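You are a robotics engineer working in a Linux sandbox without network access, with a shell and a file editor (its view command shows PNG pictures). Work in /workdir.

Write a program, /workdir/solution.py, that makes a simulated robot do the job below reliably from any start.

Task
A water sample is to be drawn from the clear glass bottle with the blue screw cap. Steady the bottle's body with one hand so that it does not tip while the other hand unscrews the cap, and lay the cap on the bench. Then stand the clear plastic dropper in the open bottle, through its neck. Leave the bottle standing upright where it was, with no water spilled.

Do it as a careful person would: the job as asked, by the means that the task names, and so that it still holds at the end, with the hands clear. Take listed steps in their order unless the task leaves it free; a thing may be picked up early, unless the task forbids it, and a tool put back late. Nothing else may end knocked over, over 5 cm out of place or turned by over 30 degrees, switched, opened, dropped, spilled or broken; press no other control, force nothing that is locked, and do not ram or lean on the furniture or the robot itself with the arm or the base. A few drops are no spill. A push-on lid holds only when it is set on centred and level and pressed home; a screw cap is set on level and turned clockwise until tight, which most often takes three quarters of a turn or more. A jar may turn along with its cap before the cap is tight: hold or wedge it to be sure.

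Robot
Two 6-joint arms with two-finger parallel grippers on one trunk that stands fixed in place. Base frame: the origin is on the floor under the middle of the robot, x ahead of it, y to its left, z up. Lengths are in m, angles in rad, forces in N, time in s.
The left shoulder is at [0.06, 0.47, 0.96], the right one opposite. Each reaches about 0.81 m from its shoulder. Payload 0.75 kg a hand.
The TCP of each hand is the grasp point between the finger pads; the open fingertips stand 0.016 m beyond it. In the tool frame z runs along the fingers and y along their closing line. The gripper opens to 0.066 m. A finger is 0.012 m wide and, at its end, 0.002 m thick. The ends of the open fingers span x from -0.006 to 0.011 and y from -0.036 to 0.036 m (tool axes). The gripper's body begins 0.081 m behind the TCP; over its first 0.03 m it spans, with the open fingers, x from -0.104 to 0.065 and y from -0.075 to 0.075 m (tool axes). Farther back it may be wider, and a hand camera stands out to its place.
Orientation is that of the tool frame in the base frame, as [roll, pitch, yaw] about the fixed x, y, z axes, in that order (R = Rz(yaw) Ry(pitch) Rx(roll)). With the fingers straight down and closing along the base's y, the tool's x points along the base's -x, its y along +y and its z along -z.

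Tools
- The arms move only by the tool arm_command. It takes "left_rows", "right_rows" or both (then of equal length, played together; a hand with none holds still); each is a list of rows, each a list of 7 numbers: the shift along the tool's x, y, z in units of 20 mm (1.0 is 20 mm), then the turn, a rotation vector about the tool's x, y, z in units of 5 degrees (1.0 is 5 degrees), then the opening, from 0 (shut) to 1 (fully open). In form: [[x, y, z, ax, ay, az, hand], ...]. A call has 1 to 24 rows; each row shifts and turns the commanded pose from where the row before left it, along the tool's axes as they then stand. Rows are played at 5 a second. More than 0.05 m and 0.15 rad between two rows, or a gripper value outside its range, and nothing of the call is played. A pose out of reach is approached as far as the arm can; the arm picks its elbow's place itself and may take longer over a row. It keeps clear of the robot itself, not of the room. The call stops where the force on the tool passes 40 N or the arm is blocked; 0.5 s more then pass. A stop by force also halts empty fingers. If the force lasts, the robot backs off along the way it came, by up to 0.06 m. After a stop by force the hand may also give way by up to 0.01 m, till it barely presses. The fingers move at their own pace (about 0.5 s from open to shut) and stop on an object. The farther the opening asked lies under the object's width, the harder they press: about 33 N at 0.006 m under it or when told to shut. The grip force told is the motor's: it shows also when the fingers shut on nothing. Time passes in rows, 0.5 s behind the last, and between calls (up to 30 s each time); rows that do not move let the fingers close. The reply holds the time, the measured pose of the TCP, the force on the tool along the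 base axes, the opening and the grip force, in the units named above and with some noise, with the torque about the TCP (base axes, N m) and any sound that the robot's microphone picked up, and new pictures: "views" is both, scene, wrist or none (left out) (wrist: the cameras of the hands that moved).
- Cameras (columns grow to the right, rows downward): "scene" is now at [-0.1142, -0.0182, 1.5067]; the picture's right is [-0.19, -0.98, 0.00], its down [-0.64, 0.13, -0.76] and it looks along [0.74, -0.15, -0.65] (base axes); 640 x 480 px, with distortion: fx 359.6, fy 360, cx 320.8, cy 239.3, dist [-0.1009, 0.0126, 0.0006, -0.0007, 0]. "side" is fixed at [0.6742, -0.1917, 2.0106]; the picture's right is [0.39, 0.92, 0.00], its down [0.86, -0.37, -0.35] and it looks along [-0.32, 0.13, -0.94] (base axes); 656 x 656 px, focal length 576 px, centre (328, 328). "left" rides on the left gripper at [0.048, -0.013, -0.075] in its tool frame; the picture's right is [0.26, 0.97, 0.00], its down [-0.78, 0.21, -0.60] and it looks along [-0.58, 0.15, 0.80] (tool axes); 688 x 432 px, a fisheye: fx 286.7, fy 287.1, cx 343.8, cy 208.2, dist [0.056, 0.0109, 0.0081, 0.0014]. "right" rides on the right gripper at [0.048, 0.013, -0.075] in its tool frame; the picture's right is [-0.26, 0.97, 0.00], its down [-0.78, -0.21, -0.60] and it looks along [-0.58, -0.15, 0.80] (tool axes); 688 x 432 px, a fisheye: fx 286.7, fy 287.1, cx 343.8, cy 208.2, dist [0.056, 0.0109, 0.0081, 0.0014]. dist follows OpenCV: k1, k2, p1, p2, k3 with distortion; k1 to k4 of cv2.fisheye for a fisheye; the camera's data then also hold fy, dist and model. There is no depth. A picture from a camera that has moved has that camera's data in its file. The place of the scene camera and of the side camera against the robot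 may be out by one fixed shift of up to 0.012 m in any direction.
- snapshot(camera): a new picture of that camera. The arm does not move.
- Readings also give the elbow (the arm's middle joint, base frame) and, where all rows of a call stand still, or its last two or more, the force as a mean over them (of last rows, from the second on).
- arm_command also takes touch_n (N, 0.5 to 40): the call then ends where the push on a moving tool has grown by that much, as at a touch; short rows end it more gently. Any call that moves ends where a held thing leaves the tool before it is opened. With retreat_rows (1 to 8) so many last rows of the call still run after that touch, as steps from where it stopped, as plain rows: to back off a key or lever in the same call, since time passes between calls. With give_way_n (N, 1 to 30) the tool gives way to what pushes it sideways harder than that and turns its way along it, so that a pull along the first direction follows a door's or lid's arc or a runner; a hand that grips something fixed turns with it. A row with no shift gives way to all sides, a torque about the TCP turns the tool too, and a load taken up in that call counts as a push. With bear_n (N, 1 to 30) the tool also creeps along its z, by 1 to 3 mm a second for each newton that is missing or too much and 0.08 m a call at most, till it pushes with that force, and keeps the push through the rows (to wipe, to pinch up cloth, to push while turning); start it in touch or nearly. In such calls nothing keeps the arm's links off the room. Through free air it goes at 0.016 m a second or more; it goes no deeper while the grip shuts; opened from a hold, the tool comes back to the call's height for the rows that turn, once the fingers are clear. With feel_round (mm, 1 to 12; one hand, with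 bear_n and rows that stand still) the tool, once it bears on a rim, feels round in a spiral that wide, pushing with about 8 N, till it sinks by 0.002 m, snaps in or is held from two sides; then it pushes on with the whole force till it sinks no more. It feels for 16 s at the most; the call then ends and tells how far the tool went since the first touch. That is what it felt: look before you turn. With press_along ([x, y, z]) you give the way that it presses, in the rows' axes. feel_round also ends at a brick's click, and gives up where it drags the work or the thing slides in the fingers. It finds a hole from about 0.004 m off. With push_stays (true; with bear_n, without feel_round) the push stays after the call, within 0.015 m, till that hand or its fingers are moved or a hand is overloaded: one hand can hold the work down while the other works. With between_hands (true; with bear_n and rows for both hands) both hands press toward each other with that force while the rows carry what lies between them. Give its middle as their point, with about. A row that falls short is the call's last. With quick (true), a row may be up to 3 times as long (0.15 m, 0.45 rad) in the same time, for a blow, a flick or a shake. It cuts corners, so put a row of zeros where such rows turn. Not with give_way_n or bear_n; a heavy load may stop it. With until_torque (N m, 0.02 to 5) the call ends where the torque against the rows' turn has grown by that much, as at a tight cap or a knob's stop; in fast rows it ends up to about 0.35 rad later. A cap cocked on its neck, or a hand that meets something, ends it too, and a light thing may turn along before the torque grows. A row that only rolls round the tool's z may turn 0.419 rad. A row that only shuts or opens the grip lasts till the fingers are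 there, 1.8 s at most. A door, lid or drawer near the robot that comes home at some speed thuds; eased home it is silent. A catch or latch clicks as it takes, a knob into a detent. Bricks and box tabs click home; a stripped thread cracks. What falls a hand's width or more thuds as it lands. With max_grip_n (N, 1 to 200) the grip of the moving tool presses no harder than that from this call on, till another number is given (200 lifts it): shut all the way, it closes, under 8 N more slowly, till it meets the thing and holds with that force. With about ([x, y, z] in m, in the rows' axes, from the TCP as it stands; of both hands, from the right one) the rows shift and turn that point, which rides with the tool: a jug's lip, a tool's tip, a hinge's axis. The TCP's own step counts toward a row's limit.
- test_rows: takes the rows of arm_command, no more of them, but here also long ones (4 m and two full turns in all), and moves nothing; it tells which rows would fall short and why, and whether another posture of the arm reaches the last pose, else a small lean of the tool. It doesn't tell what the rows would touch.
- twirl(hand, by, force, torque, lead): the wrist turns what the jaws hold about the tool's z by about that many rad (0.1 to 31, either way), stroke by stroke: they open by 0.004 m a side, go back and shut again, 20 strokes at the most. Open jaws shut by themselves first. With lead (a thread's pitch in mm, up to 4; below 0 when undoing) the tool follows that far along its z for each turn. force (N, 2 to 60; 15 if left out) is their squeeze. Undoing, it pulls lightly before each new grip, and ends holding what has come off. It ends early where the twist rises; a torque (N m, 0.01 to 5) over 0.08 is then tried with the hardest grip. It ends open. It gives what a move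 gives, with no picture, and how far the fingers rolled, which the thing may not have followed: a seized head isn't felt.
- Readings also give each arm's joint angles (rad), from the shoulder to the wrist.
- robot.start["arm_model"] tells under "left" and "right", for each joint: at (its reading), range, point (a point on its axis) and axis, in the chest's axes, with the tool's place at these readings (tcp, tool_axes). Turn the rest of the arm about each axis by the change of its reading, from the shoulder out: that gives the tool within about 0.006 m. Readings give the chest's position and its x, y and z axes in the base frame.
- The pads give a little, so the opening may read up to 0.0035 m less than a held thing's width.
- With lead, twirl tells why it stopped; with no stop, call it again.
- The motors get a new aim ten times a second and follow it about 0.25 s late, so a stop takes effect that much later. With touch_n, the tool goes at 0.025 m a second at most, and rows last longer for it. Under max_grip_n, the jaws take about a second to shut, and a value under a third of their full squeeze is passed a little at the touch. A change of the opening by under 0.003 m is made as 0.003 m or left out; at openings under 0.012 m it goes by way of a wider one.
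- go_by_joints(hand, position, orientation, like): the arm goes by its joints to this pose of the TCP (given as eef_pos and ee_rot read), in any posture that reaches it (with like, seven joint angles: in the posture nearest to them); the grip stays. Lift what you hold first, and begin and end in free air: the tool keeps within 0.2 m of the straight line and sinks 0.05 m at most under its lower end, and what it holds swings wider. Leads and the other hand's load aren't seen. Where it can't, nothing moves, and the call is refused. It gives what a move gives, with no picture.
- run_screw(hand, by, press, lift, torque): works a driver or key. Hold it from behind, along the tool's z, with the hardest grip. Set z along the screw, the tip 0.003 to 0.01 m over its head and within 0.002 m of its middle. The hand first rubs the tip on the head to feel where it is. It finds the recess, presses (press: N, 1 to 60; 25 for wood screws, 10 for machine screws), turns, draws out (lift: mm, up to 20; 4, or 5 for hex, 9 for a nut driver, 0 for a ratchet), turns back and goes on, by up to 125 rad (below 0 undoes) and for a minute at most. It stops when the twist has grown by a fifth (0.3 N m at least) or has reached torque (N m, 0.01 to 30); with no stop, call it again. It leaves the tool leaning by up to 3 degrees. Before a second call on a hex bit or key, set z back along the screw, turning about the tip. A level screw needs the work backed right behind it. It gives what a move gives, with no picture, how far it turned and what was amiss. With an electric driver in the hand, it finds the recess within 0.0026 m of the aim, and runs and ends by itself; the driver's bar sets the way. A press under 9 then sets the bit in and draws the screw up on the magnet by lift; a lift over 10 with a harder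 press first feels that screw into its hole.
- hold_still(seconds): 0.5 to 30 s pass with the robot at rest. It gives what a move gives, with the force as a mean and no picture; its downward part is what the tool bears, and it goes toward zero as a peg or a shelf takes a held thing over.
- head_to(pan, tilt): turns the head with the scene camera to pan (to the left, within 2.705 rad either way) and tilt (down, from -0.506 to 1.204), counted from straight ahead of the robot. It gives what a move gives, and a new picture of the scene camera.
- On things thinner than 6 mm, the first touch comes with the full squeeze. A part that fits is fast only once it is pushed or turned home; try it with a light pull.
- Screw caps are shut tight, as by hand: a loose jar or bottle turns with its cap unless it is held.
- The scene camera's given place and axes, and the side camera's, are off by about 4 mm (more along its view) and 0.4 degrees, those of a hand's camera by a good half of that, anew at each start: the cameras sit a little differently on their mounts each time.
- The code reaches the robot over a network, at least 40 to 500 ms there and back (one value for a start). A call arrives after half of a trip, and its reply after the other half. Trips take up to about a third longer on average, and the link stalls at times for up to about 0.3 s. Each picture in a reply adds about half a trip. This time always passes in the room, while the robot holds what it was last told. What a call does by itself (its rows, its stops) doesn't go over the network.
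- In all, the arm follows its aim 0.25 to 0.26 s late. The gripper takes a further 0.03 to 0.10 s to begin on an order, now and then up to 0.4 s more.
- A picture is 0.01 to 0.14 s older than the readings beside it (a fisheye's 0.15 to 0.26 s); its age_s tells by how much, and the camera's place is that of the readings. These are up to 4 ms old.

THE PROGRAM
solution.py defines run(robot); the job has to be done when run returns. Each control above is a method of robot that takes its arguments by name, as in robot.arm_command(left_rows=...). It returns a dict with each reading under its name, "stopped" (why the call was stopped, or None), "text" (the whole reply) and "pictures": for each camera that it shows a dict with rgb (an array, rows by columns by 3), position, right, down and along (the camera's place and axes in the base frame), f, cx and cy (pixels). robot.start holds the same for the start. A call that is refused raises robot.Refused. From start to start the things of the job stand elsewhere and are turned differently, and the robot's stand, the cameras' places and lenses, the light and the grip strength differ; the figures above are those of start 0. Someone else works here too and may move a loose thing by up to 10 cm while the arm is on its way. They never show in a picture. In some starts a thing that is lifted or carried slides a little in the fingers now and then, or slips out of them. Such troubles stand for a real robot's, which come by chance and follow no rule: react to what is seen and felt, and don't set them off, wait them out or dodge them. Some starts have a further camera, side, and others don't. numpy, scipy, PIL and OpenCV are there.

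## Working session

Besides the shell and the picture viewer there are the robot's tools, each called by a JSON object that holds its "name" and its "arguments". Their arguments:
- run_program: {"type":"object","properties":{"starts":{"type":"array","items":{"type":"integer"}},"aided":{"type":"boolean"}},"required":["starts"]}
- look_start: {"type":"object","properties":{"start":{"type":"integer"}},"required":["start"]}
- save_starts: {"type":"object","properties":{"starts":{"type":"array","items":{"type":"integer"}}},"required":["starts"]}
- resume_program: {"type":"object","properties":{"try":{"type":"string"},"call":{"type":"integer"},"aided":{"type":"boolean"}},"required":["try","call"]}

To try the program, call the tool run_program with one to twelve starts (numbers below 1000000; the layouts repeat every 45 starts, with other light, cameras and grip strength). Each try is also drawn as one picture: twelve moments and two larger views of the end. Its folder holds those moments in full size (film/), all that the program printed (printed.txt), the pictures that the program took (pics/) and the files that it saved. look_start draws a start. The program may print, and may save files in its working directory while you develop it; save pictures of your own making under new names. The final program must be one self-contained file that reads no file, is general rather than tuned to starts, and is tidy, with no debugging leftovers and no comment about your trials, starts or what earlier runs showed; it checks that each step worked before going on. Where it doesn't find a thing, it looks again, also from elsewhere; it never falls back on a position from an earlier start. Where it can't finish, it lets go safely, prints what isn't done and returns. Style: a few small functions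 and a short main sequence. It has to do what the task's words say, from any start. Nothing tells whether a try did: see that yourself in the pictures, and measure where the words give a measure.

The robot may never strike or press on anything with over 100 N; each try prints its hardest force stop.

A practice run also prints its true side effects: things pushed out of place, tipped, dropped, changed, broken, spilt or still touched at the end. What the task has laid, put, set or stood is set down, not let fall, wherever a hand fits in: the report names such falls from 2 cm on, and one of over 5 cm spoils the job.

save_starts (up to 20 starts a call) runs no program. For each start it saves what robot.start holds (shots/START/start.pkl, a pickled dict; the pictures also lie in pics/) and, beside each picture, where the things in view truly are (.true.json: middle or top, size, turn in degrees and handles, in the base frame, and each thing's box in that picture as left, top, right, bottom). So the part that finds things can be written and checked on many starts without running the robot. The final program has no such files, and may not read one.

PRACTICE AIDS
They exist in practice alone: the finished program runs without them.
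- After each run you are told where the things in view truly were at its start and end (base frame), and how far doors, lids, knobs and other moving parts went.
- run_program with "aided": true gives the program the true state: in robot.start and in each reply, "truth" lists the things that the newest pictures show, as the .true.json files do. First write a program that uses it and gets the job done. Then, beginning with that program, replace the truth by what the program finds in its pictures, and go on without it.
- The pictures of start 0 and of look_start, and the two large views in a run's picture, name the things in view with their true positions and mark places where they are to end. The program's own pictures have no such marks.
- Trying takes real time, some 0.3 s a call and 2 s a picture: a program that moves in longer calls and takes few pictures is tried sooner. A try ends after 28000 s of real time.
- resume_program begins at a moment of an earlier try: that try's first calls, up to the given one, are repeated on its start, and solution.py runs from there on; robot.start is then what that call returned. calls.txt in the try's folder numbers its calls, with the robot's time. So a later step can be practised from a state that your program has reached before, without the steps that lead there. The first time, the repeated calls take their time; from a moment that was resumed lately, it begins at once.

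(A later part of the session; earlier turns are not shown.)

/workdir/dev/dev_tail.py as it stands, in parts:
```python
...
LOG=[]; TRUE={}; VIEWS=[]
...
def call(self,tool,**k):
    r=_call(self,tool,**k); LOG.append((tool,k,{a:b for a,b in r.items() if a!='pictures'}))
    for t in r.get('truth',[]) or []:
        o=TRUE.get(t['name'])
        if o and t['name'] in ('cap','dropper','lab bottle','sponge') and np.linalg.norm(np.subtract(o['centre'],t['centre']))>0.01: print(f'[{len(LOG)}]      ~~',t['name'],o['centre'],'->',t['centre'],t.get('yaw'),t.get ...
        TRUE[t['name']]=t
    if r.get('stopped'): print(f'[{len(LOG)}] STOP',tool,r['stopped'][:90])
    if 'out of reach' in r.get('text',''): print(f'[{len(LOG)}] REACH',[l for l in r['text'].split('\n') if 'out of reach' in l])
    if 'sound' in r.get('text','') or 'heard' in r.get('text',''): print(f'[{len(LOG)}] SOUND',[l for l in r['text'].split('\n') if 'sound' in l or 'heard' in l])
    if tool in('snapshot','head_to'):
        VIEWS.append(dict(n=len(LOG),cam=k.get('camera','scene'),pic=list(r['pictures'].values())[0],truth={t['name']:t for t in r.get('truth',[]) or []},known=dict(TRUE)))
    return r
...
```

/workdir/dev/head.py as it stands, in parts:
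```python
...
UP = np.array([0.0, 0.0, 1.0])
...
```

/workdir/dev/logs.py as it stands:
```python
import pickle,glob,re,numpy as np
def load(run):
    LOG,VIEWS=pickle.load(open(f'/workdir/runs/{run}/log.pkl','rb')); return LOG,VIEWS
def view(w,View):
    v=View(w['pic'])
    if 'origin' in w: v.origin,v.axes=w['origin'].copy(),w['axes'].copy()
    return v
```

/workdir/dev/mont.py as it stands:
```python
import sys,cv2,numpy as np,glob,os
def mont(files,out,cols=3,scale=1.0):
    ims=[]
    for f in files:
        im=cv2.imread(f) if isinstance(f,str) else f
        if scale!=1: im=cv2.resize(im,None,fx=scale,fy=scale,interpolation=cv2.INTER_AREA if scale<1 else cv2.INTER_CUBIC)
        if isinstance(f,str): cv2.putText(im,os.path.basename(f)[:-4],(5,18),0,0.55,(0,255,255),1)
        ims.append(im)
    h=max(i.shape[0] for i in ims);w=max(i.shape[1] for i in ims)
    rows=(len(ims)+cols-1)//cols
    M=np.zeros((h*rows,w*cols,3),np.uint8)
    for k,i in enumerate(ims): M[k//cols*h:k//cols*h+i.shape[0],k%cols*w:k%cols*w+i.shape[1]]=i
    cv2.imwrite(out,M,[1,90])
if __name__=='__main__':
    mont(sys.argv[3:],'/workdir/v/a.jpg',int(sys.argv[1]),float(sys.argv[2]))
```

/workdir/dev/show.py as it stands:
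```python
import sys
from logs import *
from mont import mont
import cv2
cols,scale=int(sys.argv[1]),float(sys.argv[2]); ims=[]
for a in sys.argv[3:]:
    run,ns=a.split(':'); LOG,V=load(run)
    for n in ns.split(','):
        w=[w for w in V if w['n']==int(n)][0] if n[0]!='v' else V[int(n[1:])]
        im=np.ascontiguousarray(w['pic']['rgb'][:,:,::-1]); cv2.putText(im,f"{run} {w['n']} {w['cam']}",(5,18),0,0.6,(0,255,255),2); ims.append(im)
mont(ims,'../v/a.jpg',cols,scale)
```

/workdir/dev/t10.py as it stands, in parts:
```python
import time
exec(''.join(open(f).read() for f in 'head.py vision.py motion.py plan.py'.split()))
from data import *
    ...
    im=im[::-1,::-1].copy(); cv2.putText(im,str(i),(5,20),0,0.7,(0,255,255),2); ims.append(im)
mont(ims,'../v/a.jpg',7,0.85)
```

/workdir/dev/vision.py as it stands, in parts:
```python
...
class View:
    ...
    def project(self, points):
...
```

```bash
cd /workdir; f(){ echo "== $1 $2"; grep -B$3 -F "$2" runs/017_start$1/dbg.txt | grep -v "~~" | cut -c1-150; }; f 33 "TOUCH True 17.5" 7; f 38 "TOUCH True 14.5" 7; f 39 "TOUCH True 14.6" 8;  f 35 "TOUCH True 10.6" 10; f 35 "TOUCH False -3.7" 16; f 32 "TOUCH True -1.5" 22; f 39 "TOUCH True 8.2" 8; f 37 "TOUCH True 26.5" 10; f 34 "TOUCH True 6.3" 10
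```

```text
== 33 TOUCH True 17.5
[17] r mv [0.403 0.103 1.051] err [-0.8  0.9 -0.2] [-0. -0. -0.] w 0.0443 F [  8  15 -11] b [ -4 -41  -6 -15 -12  15] t 31.1
[18] r mv [0.379 0.115 1.051] err [ 1.  -0.6  0. ] [ 0.2 -0.4 -0.1] w 0.0443 F [14 23 -7] b [ -2 -42  -9 -14  -3  15] t 33.1
[19] r mv [0.377 0.115 1.05 ] err [-0.2 -0.3  1.7] [-0.2 -0.3  0. ] w 0.0443 F [ 3  4 -2] b [ -2 -42  -9 -14  -3  15] t 34.5
[20] r mv [0.377 0.115 1.05 ] err [-0.3 -0.6  3.6] [-0.2 -0.2  0.1] w 0.0443 F [2 4 1] b [ -2 -42  -9 -14  -3  15] t 35.6
[21] r mv [0.377 0.115 1.051] err [-0.2 -0.3  8. ] [ 0.5 -0.3 -0. ] w 0.0443 F [2 2 3] b [ -2 -42  -9 -14  -3  15] t 36.7
   TOUCH True 17.5
== 38 TOUCH True 14.5
[146] r mv [0.491 0.011 0.968] err [ 1.5 -0.2 -2. ] [-0.1  0.1 -0.2] w 0.0659 F [19 20  1] b [  0 -30  11   4 -14  -6] t 264.6
   dropper score 0.49
[147]   dropper (array([0.49 , 0.006, 0.916]), 220) dropper [0.482, 0.01, 0.917] yaw -139.0 tilt 0;
[148]   r grip 0.036 -> 0.0358
[149] r mv [0.528 0.037 0.936] err [ 0.6 -0.2 -0.2] [-0.1  0.1  0.3] w 0.0358 F [-21 -24  -4] b [  3 -32  14  -4 -16   6] t 269.1
[150] r mv [0.528 0.037 0.929] err [ 0.3  0.  -3.5] [ 0.  -0.   0.3] w 0.0362 F [10 10  8] b [  3 -32  14  -4 -16   6] t 270.4
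[151] r mv [0.528 0.038 0.936] err [0.7 0.9 6.4] [ 0.3 -0.3  0.1] w 0.0358 F [17 19  1] b [  3 -32  14  -4 -16   6] t 271.7
   TOUCH True 14.5
== 39 TOUCH True 14.6
PLAN lay (array([0.424, 0.094, 0.916]), np.float64(4.116125578789226))
[177] r mv [0.39  0.044 0.969] err [-0.6 -0.5 -0.3] [ 0.2 -0.5  0.2] w 0.0061 F [2 4 7] b [  1 -20  -5   0   0  -2] t 302.9
[178] r mv [0.412 0.075 0.935] err [-0.5 -1.6 -0.6] [0.1 0.1 0.1] w 0.0061 F [-14 -18  -1] b [  3 -15 -17  -6   6   4] t 305.1
[179] r mv [0.413 0.078 0.935] err [1.1 1.3 2.9] [ 0.1 -0.  -0.2] w 0.0061 F [-11 -18   1] b [  3 -15 -17  -6   6   4] t 306.1
[180] r mv [0.414 0.078 0.934] err [1.6 1.7 4.1] [ 0.4 -0.2 -0.3] w 0.0061 F [6 9 9] b [  3 -15 -17  -6   6   4] t 307.1
[181] r mv [0.414 0.078 0.934] err [1.8 1.9 6.6] [ 0.6 -0.4 -0.2] w 0.0061 F [ 3  2 10] b [  3 -15 -17  -6   6   4] t 308.1
   TOUCH True 14.6
== 35 TOUCH True 10.6
[87] r mv [ 0.478 -0.041  1.053] err [ 0.8 -1.  -0.4] [-0.4  0.   0.1] w 0.0334 F [ 13  14 -10] b [ -2 -33   4  -2 -17   5] t 159.2
[88] r mv [ 0.494 -0.06   1.053] err [-1.1  0.2 -0.1] [-0.1  0.   0.1] w 0.0334 F [ 12  13 -10] b [ -3 -31   1  -1 -18   4] t 161.2
[89] r mv [ 0.496 -0.061  1.054] err [ 1.  -1.1  3.5] [ 0.5 -0.5 -0.2] w 0.0334 F [2 3 4] b [ -3 -31   1  -1 -18   4] t 162.6
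[90] r mv [ 0.495 -0.061  1.05 ] err [-0.  -0.8  2.4] [ 0.5  0.1 -0.4] w 0.0334 F [2 1 4] b [ -3 -31   1  -1 -18   4] t 163.7
[91] r mv [ 0.495 -0.061  1.049] err [-0.1 -0.6  3.4] [ 0.3  0.  -0.1] w 0.0334 F [0 3 4] b [ -3 -31   1  -1 -18   4] t 164.8
[92] r mv [ 0.495 -0.061  1.047] err [ 0.3 -0.5  4.1] [ 0.4 -0.4  0. ] w 0.0334 F [2 2 5] b [ -3 -31   1  -1 -18   4] t 166.0
[93] r mv [ 0.496 -0.061  1.045] err [ 0.4 -0.6  5.2] [ 0.4 -0.5 -0.1] w 0.0334 F [2 0 5] b [ -3 -31   1  -1 -18   4] t 167.1
[94] r mv [ 0.495 -0.061  1.045] err [-0.1 -0.6  7.7] [ 0.6 -0.9 -0.1] w 0.0334 F [4 1 6] b [ -3 -31   1  -1 -18   4] t 168.3
   TOUCH True 10.6
== 35 TOUCH False -3.7
[23] r mv [0.379 0.073 1.054] err [ 1.3 -0.4 -0.1] [ 0. -0.  0.] w 0.0432 F [ -8 -17  -4] b [  0 -27  -7  -7  -9   7] t 41.5
[24] r mv [0.358 0.097 1.054] err [0.7 1.4 0.4] [-0.1 -0.2  0.1] w 0.0432 F [ -8 -17  -2] b [  1 -31   1   0 -14   6] t 43.7
[25] r mv [0.357 0.096 1.051] err [-0.3  0.2 -0.1] [-0.2 -0.2  0.1] w 0.0432 F [2 3 3] b [  1 -31   1   0 -14   6] t 45.0
[26] r mv [0.357 0.096 1.049] err [-1.   0.2  0.7] [ 0.3 -0.1  0.1] w 0.0432 F [1 3 4] b [  1 -31   1   0 -14   6] t 46.2
[27] r mv [0.358 0.095 1.047] err [ 0.2 -0.6  0.7] [-0.  -0.   0.2] w 0.0432 F [-1  2  4] b [  1 -31   1   0 -14   6] t 47.4
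[28] r mv [0.357 0.096 1.045] err [-0.6  0.1  1.5] [ 0.  -0.2  0. ] w 0.0432 F [2 1 3] b [  1 -31   1   0 -14   6] t 48.5
[29] r mv [0.357 0.095 1.043] err [-0.4 -0.2  1.6] [ 0.1 -0.1  0.1] w 0.0432 F [0 2 3] b [  1 -31   1   0 -14   6] t 49.6
[30] r mv [0.357 0.095 1.039] err [-0.2 -0.1  0.9] [ 0.1 -0.   0.1] w 0.0432 F [0 2 4] b [  1 -31   1   0 -14   6] t 50.8
[31] r mv [0.357 0.095 1.037] err [-0.4 -0.5  1. ] [ 0.1 -0.1  0.1] w 0.0432 F [2 2 4] b [  1 -31   1   0 -14   6] t 51.9
[32] r mv [0.357 0.095 1.035] err [-0.2 -0.8  1.5] [-0.   0.1  0.1] w 0.0432 F [1 0 2] b [  1 -31   1   0 -14   6] t 53.1
[33] r mv [0.357 0.096 1.034] err [-0.7  0.5  3.1] [ 0.6 -0.2  0.2] w 0.0432 F [1 1 4] b [  1 -31   1   0 -14   6] t 54.2
[34] r mv [0.357 0.096 1.032] err [-0.7  0.4  3.3] [ 0.4 -0.1 -0.1] w 0.0432 F [2 0 3] b [  1 -31   1   0 -14   6] t 55.4
[35] r mv [0.357 0.096 1.032] err [-0.7  0.3  5.8] [ 0.5 -0.2 -0.1] w 0.0432 F [2 4 6] b [  1 -31   1   0 -14   6] t 56.5
   TOUCH False -3.7
== 32 TOUCH True -1.5
      SEAT1 swing -1 yaw -0.5 score 164
   locate 0.43 [ 0.586 -0.057  1.041]
[211] r mv [ 0.586 -0.087  1.226] err [-0.5  1.   0. ] [-0.   0.4  0. ] w 0.0113 F [-16 -14  -5] b [ -1 -14 -10 -12  -1  10] t 362.8
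      SEAT1 swing -1 yaw -1.0 score 131
   locate 0.85 [ 0.584 -0.061  1.042]
      SEAT lean 0.00 pivot 0 yaw -1.5 aside 1
[215] r mv [ 0.575 -0.062  1.203] err [ 0.1  0.1 -1.1] [-0.3 -0.3 -0.2] w 0.0113 F [17 17  4] b [  2 -22  -5   0  -3  -1] t 368.2
[218] r mv [ 0.573 -0.062  1.198] err [-1.   0.2 -0.1] [0.1 0.3 0.2] w 0.0113 F [15 18  2] b [  2 -22  -5   0  -3  -1] t 369.9
[219] r mv [ 0.573 -0.062  1.19 ] err [-1.1  0.3 -5.6] [0.1 0.5 0.2] w 0.0113 F [2 4 3] b [  2 -22  -5   0  -3  -1] t 371.1
[220] r mv [ 0.574 -0.064  1.191] err [-0.7 -1.1 -2.1] [-0.2  0.1  0. ] w 0.0113 F [-12 -12  -4] b [  2 -22  -5   0  -3  -1] t 372.2
[221] r mv [ 0.574 -0.063  1.192] err [-0.3 -0.7  1.2] [ 0.  -0.  -0.1] w 0.0113 F [-8 -8  0] b [  2 -22  -5   0  -3  -1] t 373.2
[222] r mv [ 0.573 -0.062  1.186] err [-1.1  0.3 -1.8] [ 0.  -0.1  0.3] w 0.0113 F [3 5 4] b [  2 -22  -5   0  -3  -1] t 374.4
[223] r mv [ 0.574 -0.063  1.185] err [-0.7 -0.7 -0.4] [-0.1  0.2  0.1] w 0.0113 F [-11 -12  -3] b [  2 -22  -5   0  -3  -1] t 375.4
[224] r mv [ 0.573 -0.063  1.181] err [-1.1 -0.5 -2.6] [-0.1  0.3  0.2] w 0.0113 F [4 5 6] b [  2 -22  -5   0  -3  -1] t 376.7
[225] r mv [ 0.573 -0.063  1.181] err [-1.  -0.6  0.6] [0.1 0.1 0.3] w 0.0113 F [-4 -2  0] b [  2 -22  -5   0  -3  -1] t 377.7
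[226] r mv [ 0.574 -0.063  1.18 ] err [-0.8 -0.3  2.2] [-0.   0.1  0.2] w 0.0113 F [-10 -12  -2] b [  2 -22  -5   0  -3  -1] t 378.7
[227] r mv [ 0.573 -0.063  1.177] err [-1.  -0.5  1.2] [ 0.2 -0.   0.2] w 0.0113 F [4 3 6] b [  2 -22  -5   0  -3  -1] t 379.9
[228] r mv [ 0.573 -0.063  1.172] err [-1.3 -0.4 -0.9] [0.1 0.1 0.2] w 0.0113 F [4 2 6] b [  2 -22  -5   0  -3  -1] t 381.0
[229] r mv [ 0.573 -0.063  1.173] err [-1.5 -0.3  2.3] [ 0.2 -0.1  0.4] w 0.0113 F [-7 -8  0] b [  2 -22  -5   0  -3  -1] t 382.0
[230] r mv [ 0.573 -0.063  1.174] err [-1.2 -0.2  5.7] [ 0.4 -0.3  0.3] w 0.0113 F [ 0 -2  3] b [  2 -22  -5   0  -3  -1] t 383.2
   TOUCH True -1.5
== 39 TOUCH True 8.2
   dropper score 0.73
[165]   dropper (array([0.544, 0.004, 0.916]), 190) dropper [0.543, 0.007, 0.917] yaw -171.0 tilt 18;
[166]   r grip 0.036 -> 0.036
[168] r mv [0.523 0.001 0.936] err [0.2 0.5 0.3] [-0.3 -0.2 -0.2] w 0.036 F [-16 -21  -2] b [  1 -25  -1  -1  -5  -3] t 290.4
[169] r mv [0.523 0.001 0.931] err [-0.4  0.3 -1.7] [-0.1  0.3 -0. ] w 0.036 F [17 25  1] b [  1 -25  -1  -1  -5  -3] t 291.5
[170] r mv [0.523 0.001 0.931] err [-0.1  0.6  0.5] [ 0.1  0.2 -0.1] w 0.036 F [16 22  1] b [  1 -25  -1  -1  -5  -3] t 292.5
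[171] r mv [0.525 0.    0.931] err [1.3 0.1 3.1] [ 0.3  0.2 -0.1] w 0.036 F [14 20  2] b [  1 -25  -1  -1  -5  -3] t 293.5
[172] r mv [0.524 0.001 0.931] err [0.7 0.6 5.1] [ 0.2 -0.1 -0.1] w 0.036 F [19 25  4] b [  1 -25  -1  -1  -5  -3] t 294.5
   TOUCH True 8.2
== 37 TOUCH True 26.5
[12] r mv [ 0.48  -0.03   1.033] err [ 1.3 -0.5 -0.6] [ 0.3  0.2 -0. ] w 0.066 F [-10 -10   0] b [ -1 -17  -5  -1  -1   2] t 24.2
[13]   r grip 0.000 -> 0.0433
[15] r mv [ 0.48  -0.029  1.052] err [-0.7  0.9  0.7] [ 0.1 -0.   0.1] w 0.0433 F [  1   2 -10] b [ -3 -27  -7 -14 -11  15] t 29.3
[17] r mv [ 0.46  -0.011  1.06 ] err [ 1.7 -0.1  8.8] [ 0.4 -1.1 -0.2] w 0.0444 F [ -7 -12   3] b [ 3 -7  1 -8 -2 15] t 34.1
[18] r mv [ 0.457 -0.01   1.06 ] err [-0.9  0.2  2.6] [-0.1 -0.7  0.3] w 0.0444 F [10 11  0] b [ 3 -7  1 -8 -2 15] t 35.5
[19] r mv [ 0.457 -0.011  1.06 ] err [-0.7 -0.6  5.3] [ 0.3 -0.7  0. ] w 0.0444 F [ 3  1 11] b [ 3 -7  1 -8 -2 15] t 37.0
   TOUCH True 26.5
== 34 TOUCH True 6.3
[125] r mv [ 0.56  -0.137  1.052] err [ 0.2 -0.1 -1.1] [-0.2  0.3 -0.1] w 0.036 F [-14  -8  -2] b [ -5 -18 -11  -4  -8  -5] t 209.1
[126] r mv [ 0.578 -0.159  1.054] err [-0.2  0.7  0.4] [-0.2 -0.2  0.2] w 0.036 F [-15  -8  -5] b [ -5 -18 -10   4  -7  -6] t 211.0
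[127] r mv [ 0.579 -0.16   1.052] err [ 0.6 -0.1  1.1] [ 0.4 -0.4 -0. ] w 0.036 F [4 3 4] b [ -5 -18 -10   4  -7  -6] t 212.2
[128] r mv [ 0.579 -0.16   1.049] err [ 0.7 -0.2  1.1] [ 0.3 -0.2 -0. ] w 0.036 F [3 0 3] b [ -5 -18 -10   4  -7  -6] t 213.2
[129] r mv [ 0.579 -0.16   1.047] err [ 0.8 -0.2  1.7] [ 0.2 -0.1 -0.1] w 0.036 F [3 1 4] b [ -5 -18 -10   4  -7  -6] t 214.2
[130] r mv [ 0.578 -0.158  1.045] err [-0.1  1.6  1.5] [ 0.4 -0.2  0.4] w 0.036 F [3 3 5] b [ -5 -18 -10   4  -7  -6] t 215.2
[131] r mv [ 0.579 -0.16   1.043] err [ 0.9 -0.2  1.9] [ 0.2 -0.4 -0.2] w 0.036 F [3 1 3] b [ -5 -18 -10   4  -7  -6] t 216.3
[132] r mv [ 0.578 -0.159  1.041] err [-0.2  0.4  3. ] [ 0.2 -0.6  0.2] w 0.036 F [3 2 3] b [ -5 -18 -10   4  -7  -6] t 217.3
[133] r mv [ 0.579 -0.159  1.041] err [0.1 0.8 5.3] [ 0.4 -0.8  0.3] w 0.036 F [0 0 4] b [ -5 -18 -10   4  -7  -6] t 218.3
   TOUCH True 6.3
```

```bash
cd /workdir; grep -n "dropper" runs/017_start36/dbg.txt | cut -c1-170 | head -30; for n in 34 39 40; do echo == $n; grep -B8 "Trouble: the dropper is not where" runs/017_start$n/dbg.txt | cut -c1-170; done
```

```text
2:   dropper score 0.58
3:[2]   dropper (array([0.426, 0.066, 0.916]), 45) dropper [0.412, 0.057, 0.917] yaw 44.0 tilt 0;
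173:   dropper score 0.69
174:[134]   dropper (array([ 0.638, -0.048,  0.916]), 180) dropper [0.412, 0.057, 0.917] yaw 44.0 tilt 0;
178:   dropper score 0.20
179:[136]   dropper None dropper [0.412, 0.057, 0.917] yaw 44.0 tilt 0;
180:   dropper score 0.10
181:[136]   dropper None dropper [0.412, 0.057, 0.917] yaw 44.0 tilt 0;
182:Trouble: the dropper is not where it was seen.
188:   dropper score 0.75
189:[141]   dropper (array([ 0.644, -0.048,  0.916]), 180) dropper [0.412, 0.057, 0.917] yaw 44.0 tilt 0;
193:   dropper score 0.20
194:[143]   dropper None dropper [0.412, 0.057, 0.917] yaw 44.0 tilt 0;
195:   dropper score 0.18
196:[143]   dropper None dropper [0.412, 0.057, 0.917] yaw 44.0 tilt 0;
197:Trouble: the dropper is not where it was seen.
203:   dropper score 0.77
204:[148]   dropper (array([ 0.648, -0.048,  0.916]), 180) dropper [0.412, 0.057, 0.917] yaw 44.0 tilt 0;
208:   dropper score 0.21
209:[150]   dropper None dropper [0.412, 0.057, 0.917] yaw 44.0 tilt 0;
210:   dropper score 0.17
211:[150]   dropper None dropper [0.412, 0.057, 0.917] yaw 44.0 tilt 0;
212:Trouble: the dropper is not where it was seen.
218:   dropper score 0.66
219:[155]   dropper (array([ 0.648, -0.048,  0.916]), 180) dropper [0.412, 0.057, 0.917] yaw 44.0 tilt 0;
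223:   dropper score 0.24
224:[157]   dropper None dropper [0.412, 0.057, 0.917] yaw 44.0 tilt 0;
225:   dropper score 0.11
226:[157]   dropper None dropper [0.412, 0.057, 0.917] yaw 44.0 tilt 0;
227:Trouble: the dropper is not where it was seen.
== 34
[143]   dropper (array([ 0.356, -0.11 ,  0.916]), 249) dropper [0.357, -0.111, 0.917] yaw -110.0 tilt 0;
[145] r travel [ 0.333 -0.113  1.096]  w 0.066 F [ -7 -10  -6] b [ -9   1 -21   6  10  -4] t 247.5
      dq [ 3. -6.  8. -6.  1. -1.]
[146]      ~~ dropper [0.357, -0.111, 0.917] -> [0.409, -0.153, 0.914] -115.0 135
[147]      ~~ dropper [0.409, -0.153, 0.914] -> [0.419, -0.168, 0.914] -124.0 108
[147] r mv [ 0.377 -0.055  0.986] err [ 0.3  1.  -0.1] [0.2 0.2 0.1] w 0.066 F [17 24  6] b [ -8 -13  -7   2   6   2] t 251.6
   dropper score 0.06
[148]   dropper None dropper [0.419, -0.168, 0.914] yaw -124.0 tilt 108;
Trouble: the dropper is not where it was seen.
== 39
   dropper score 0.68
[147]   dropper (array([0.464, 0.05 , 0.916]), 198) dropper [0.458, 0.042, 0.917] yaw -162.0 tilt 0;
[148] l travel [0.456 0.112 1.091]  w 0.0661 F [-13  19  -8] b [  5  -9 -13  -1   0   4] t 246.2
      dq [-2. -5. 16. -4. -6. -3.]
[149]      ~~ dropper [0.458, 0.042, 0.917] -> [0.543, 0.007, 0.917] -171.0 18
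[150] l mv [0.475 0.053 0.971] err [ 1.  -0.6  0.9] [-0.1 -0.2  0.3] w 0.0661 F [ 4 -5 -4] b [  1 -18   0  -1  -5   4] t 250.4
   dropper score 0.06
[151]   dropper None dropper [0.543, 0.007, 0.917] yaw -171.0 tilt 18;
Trouble: the dropper is not where it was seen.
== 40
[180]   dropper (array([0.41 , 0.058, 0.916]), 81) dropper [0.412, 0.056, 0.917] yaw 80.0 tilt 0;
[181] r travel [ 0.361 -0.06   1.097]  w 0.066 F [-14 -14 -11] b [ -2 -20   1   8  -7  -2] t 334.7
      dq [-5.  1. -7.  1.  6.  4.]
[182]      ~~ dropper [0.412, 0.056, 0.917] -> [0.439, 0.054, 0.917] 83.0 0
[182] r mv [ 0.397 -0.023  0.982] err [-0.1 -0.2 -0.2] [-0.2  0.2  0.2] w 0.066 F [-12 -15  -3] b [ -2 -23   7   7 -14   1] t 337.7
[183]      ~~ dropper [0.439, 0.054, 0.917] -> [0.463, 0.052, 0.916] 84.0 54
   dropper score 0.09
[183]   dropper None dropper [0.463, 0.052, 0.916] yaw 84.0 tilt 54;
Trouble: the dropper is not where it was seen.
```

```bash
cd /workdir/dev; python3 show.py 2 1 017_start36:2,134,136,141
```

```text
(no output)
```

View /workdir/v/a.jpg

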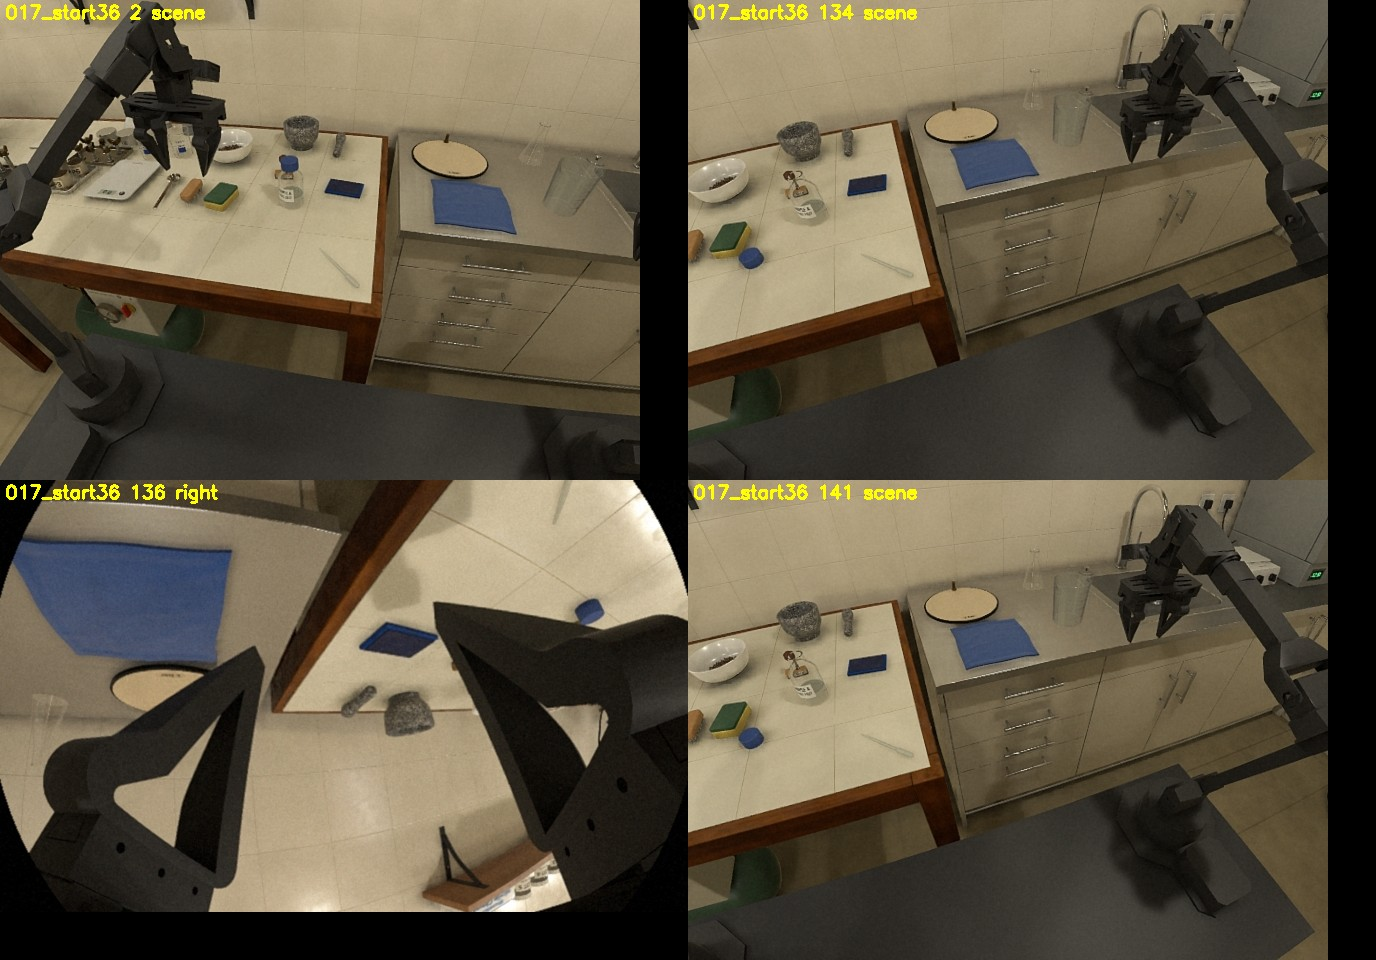

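```bash
cd /workdir/dev; grep -n "locate" ../runs/017_start36/dbg.txt | sed -n '6,30p' | cut -c1-100; cat > t53.py <<'E'
import sys,glob,re
from logs import *
from mont import mont
exec(open('head.py').read()+open('vision.py').read())
ims=[]
for path in sorted(glob.glob('/workdir/runs/017_*')):
    run=path.split('/')[-1]; LOG,V=load(run); txt=open(path+'/dbg.txt').read()
    m=re.search(r'SEAT lean .*\n(?:.*~~.*\n)*\[(\d+)\] (\w) mv',txt)
    if not m: continue
    n=int(m.group(1)); w=[w for w in V if w['n']==n+2][0]; v=View(w['pic']); b=np.array(w['known']['lab bottle']['centre'])
    u,vv=v.project(b+0.13*UP).astype(int)
    im=w['pic']['rgb'][max(vv-75,0):vv+85,u-70:u+70,::-1]; im=cv2.resize(im,None,fx=2.5,fy=2.5,interpolation=cv2.INTER_CUBIC); cv2.putText(im,run[4:],(5,18),0,0.6,(0,255,255),2); ims.append(im)
mont(ims,'../v/a.jpg',4,1)
E
python3 t53.py
```

```text
65:   locate 0.86 [0.457 0.186 1.038]
68:   locate 0.68 [0.452 0.183 1.037]
80:   locate 0.78 [0.448 0.181 1.038]
83:   locate 0.73 [0.444 0.182 1.042]
125:   locate 0.57 [0.469 0.193 1.039]
128:   locate 0.75 [0.442 0.182 1.042]
131:   locate 0.33 [0.44 0.18 1.04]
167:   locate 0.28 [0.676 0.239 1.041]
168:   locate 0.28 [0.677 0.239 1.041]
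169:   locate 0.29 [0.677 0.238 1.04 ]
170:   locate 0.30 [0.535 0.373 1.037]
171:   locate 0.33 [0.678 0.241 1.045]
172:   locate 0.34 [0.677 0.24  1.045]
187:   locate 0.32 [0.682 0.242 1.042]
202:   locate 0.33 [0.677 0.24  1.046]
217:   locate 0.33 [0.677 0.24  1.046]
232:   locate 0.32 [0.68  0.241 1.044]
247:   locate 0.33 [0.677 0.24  1.046]
262:   locate 0.33 [0.677 0.24  1.046]
```

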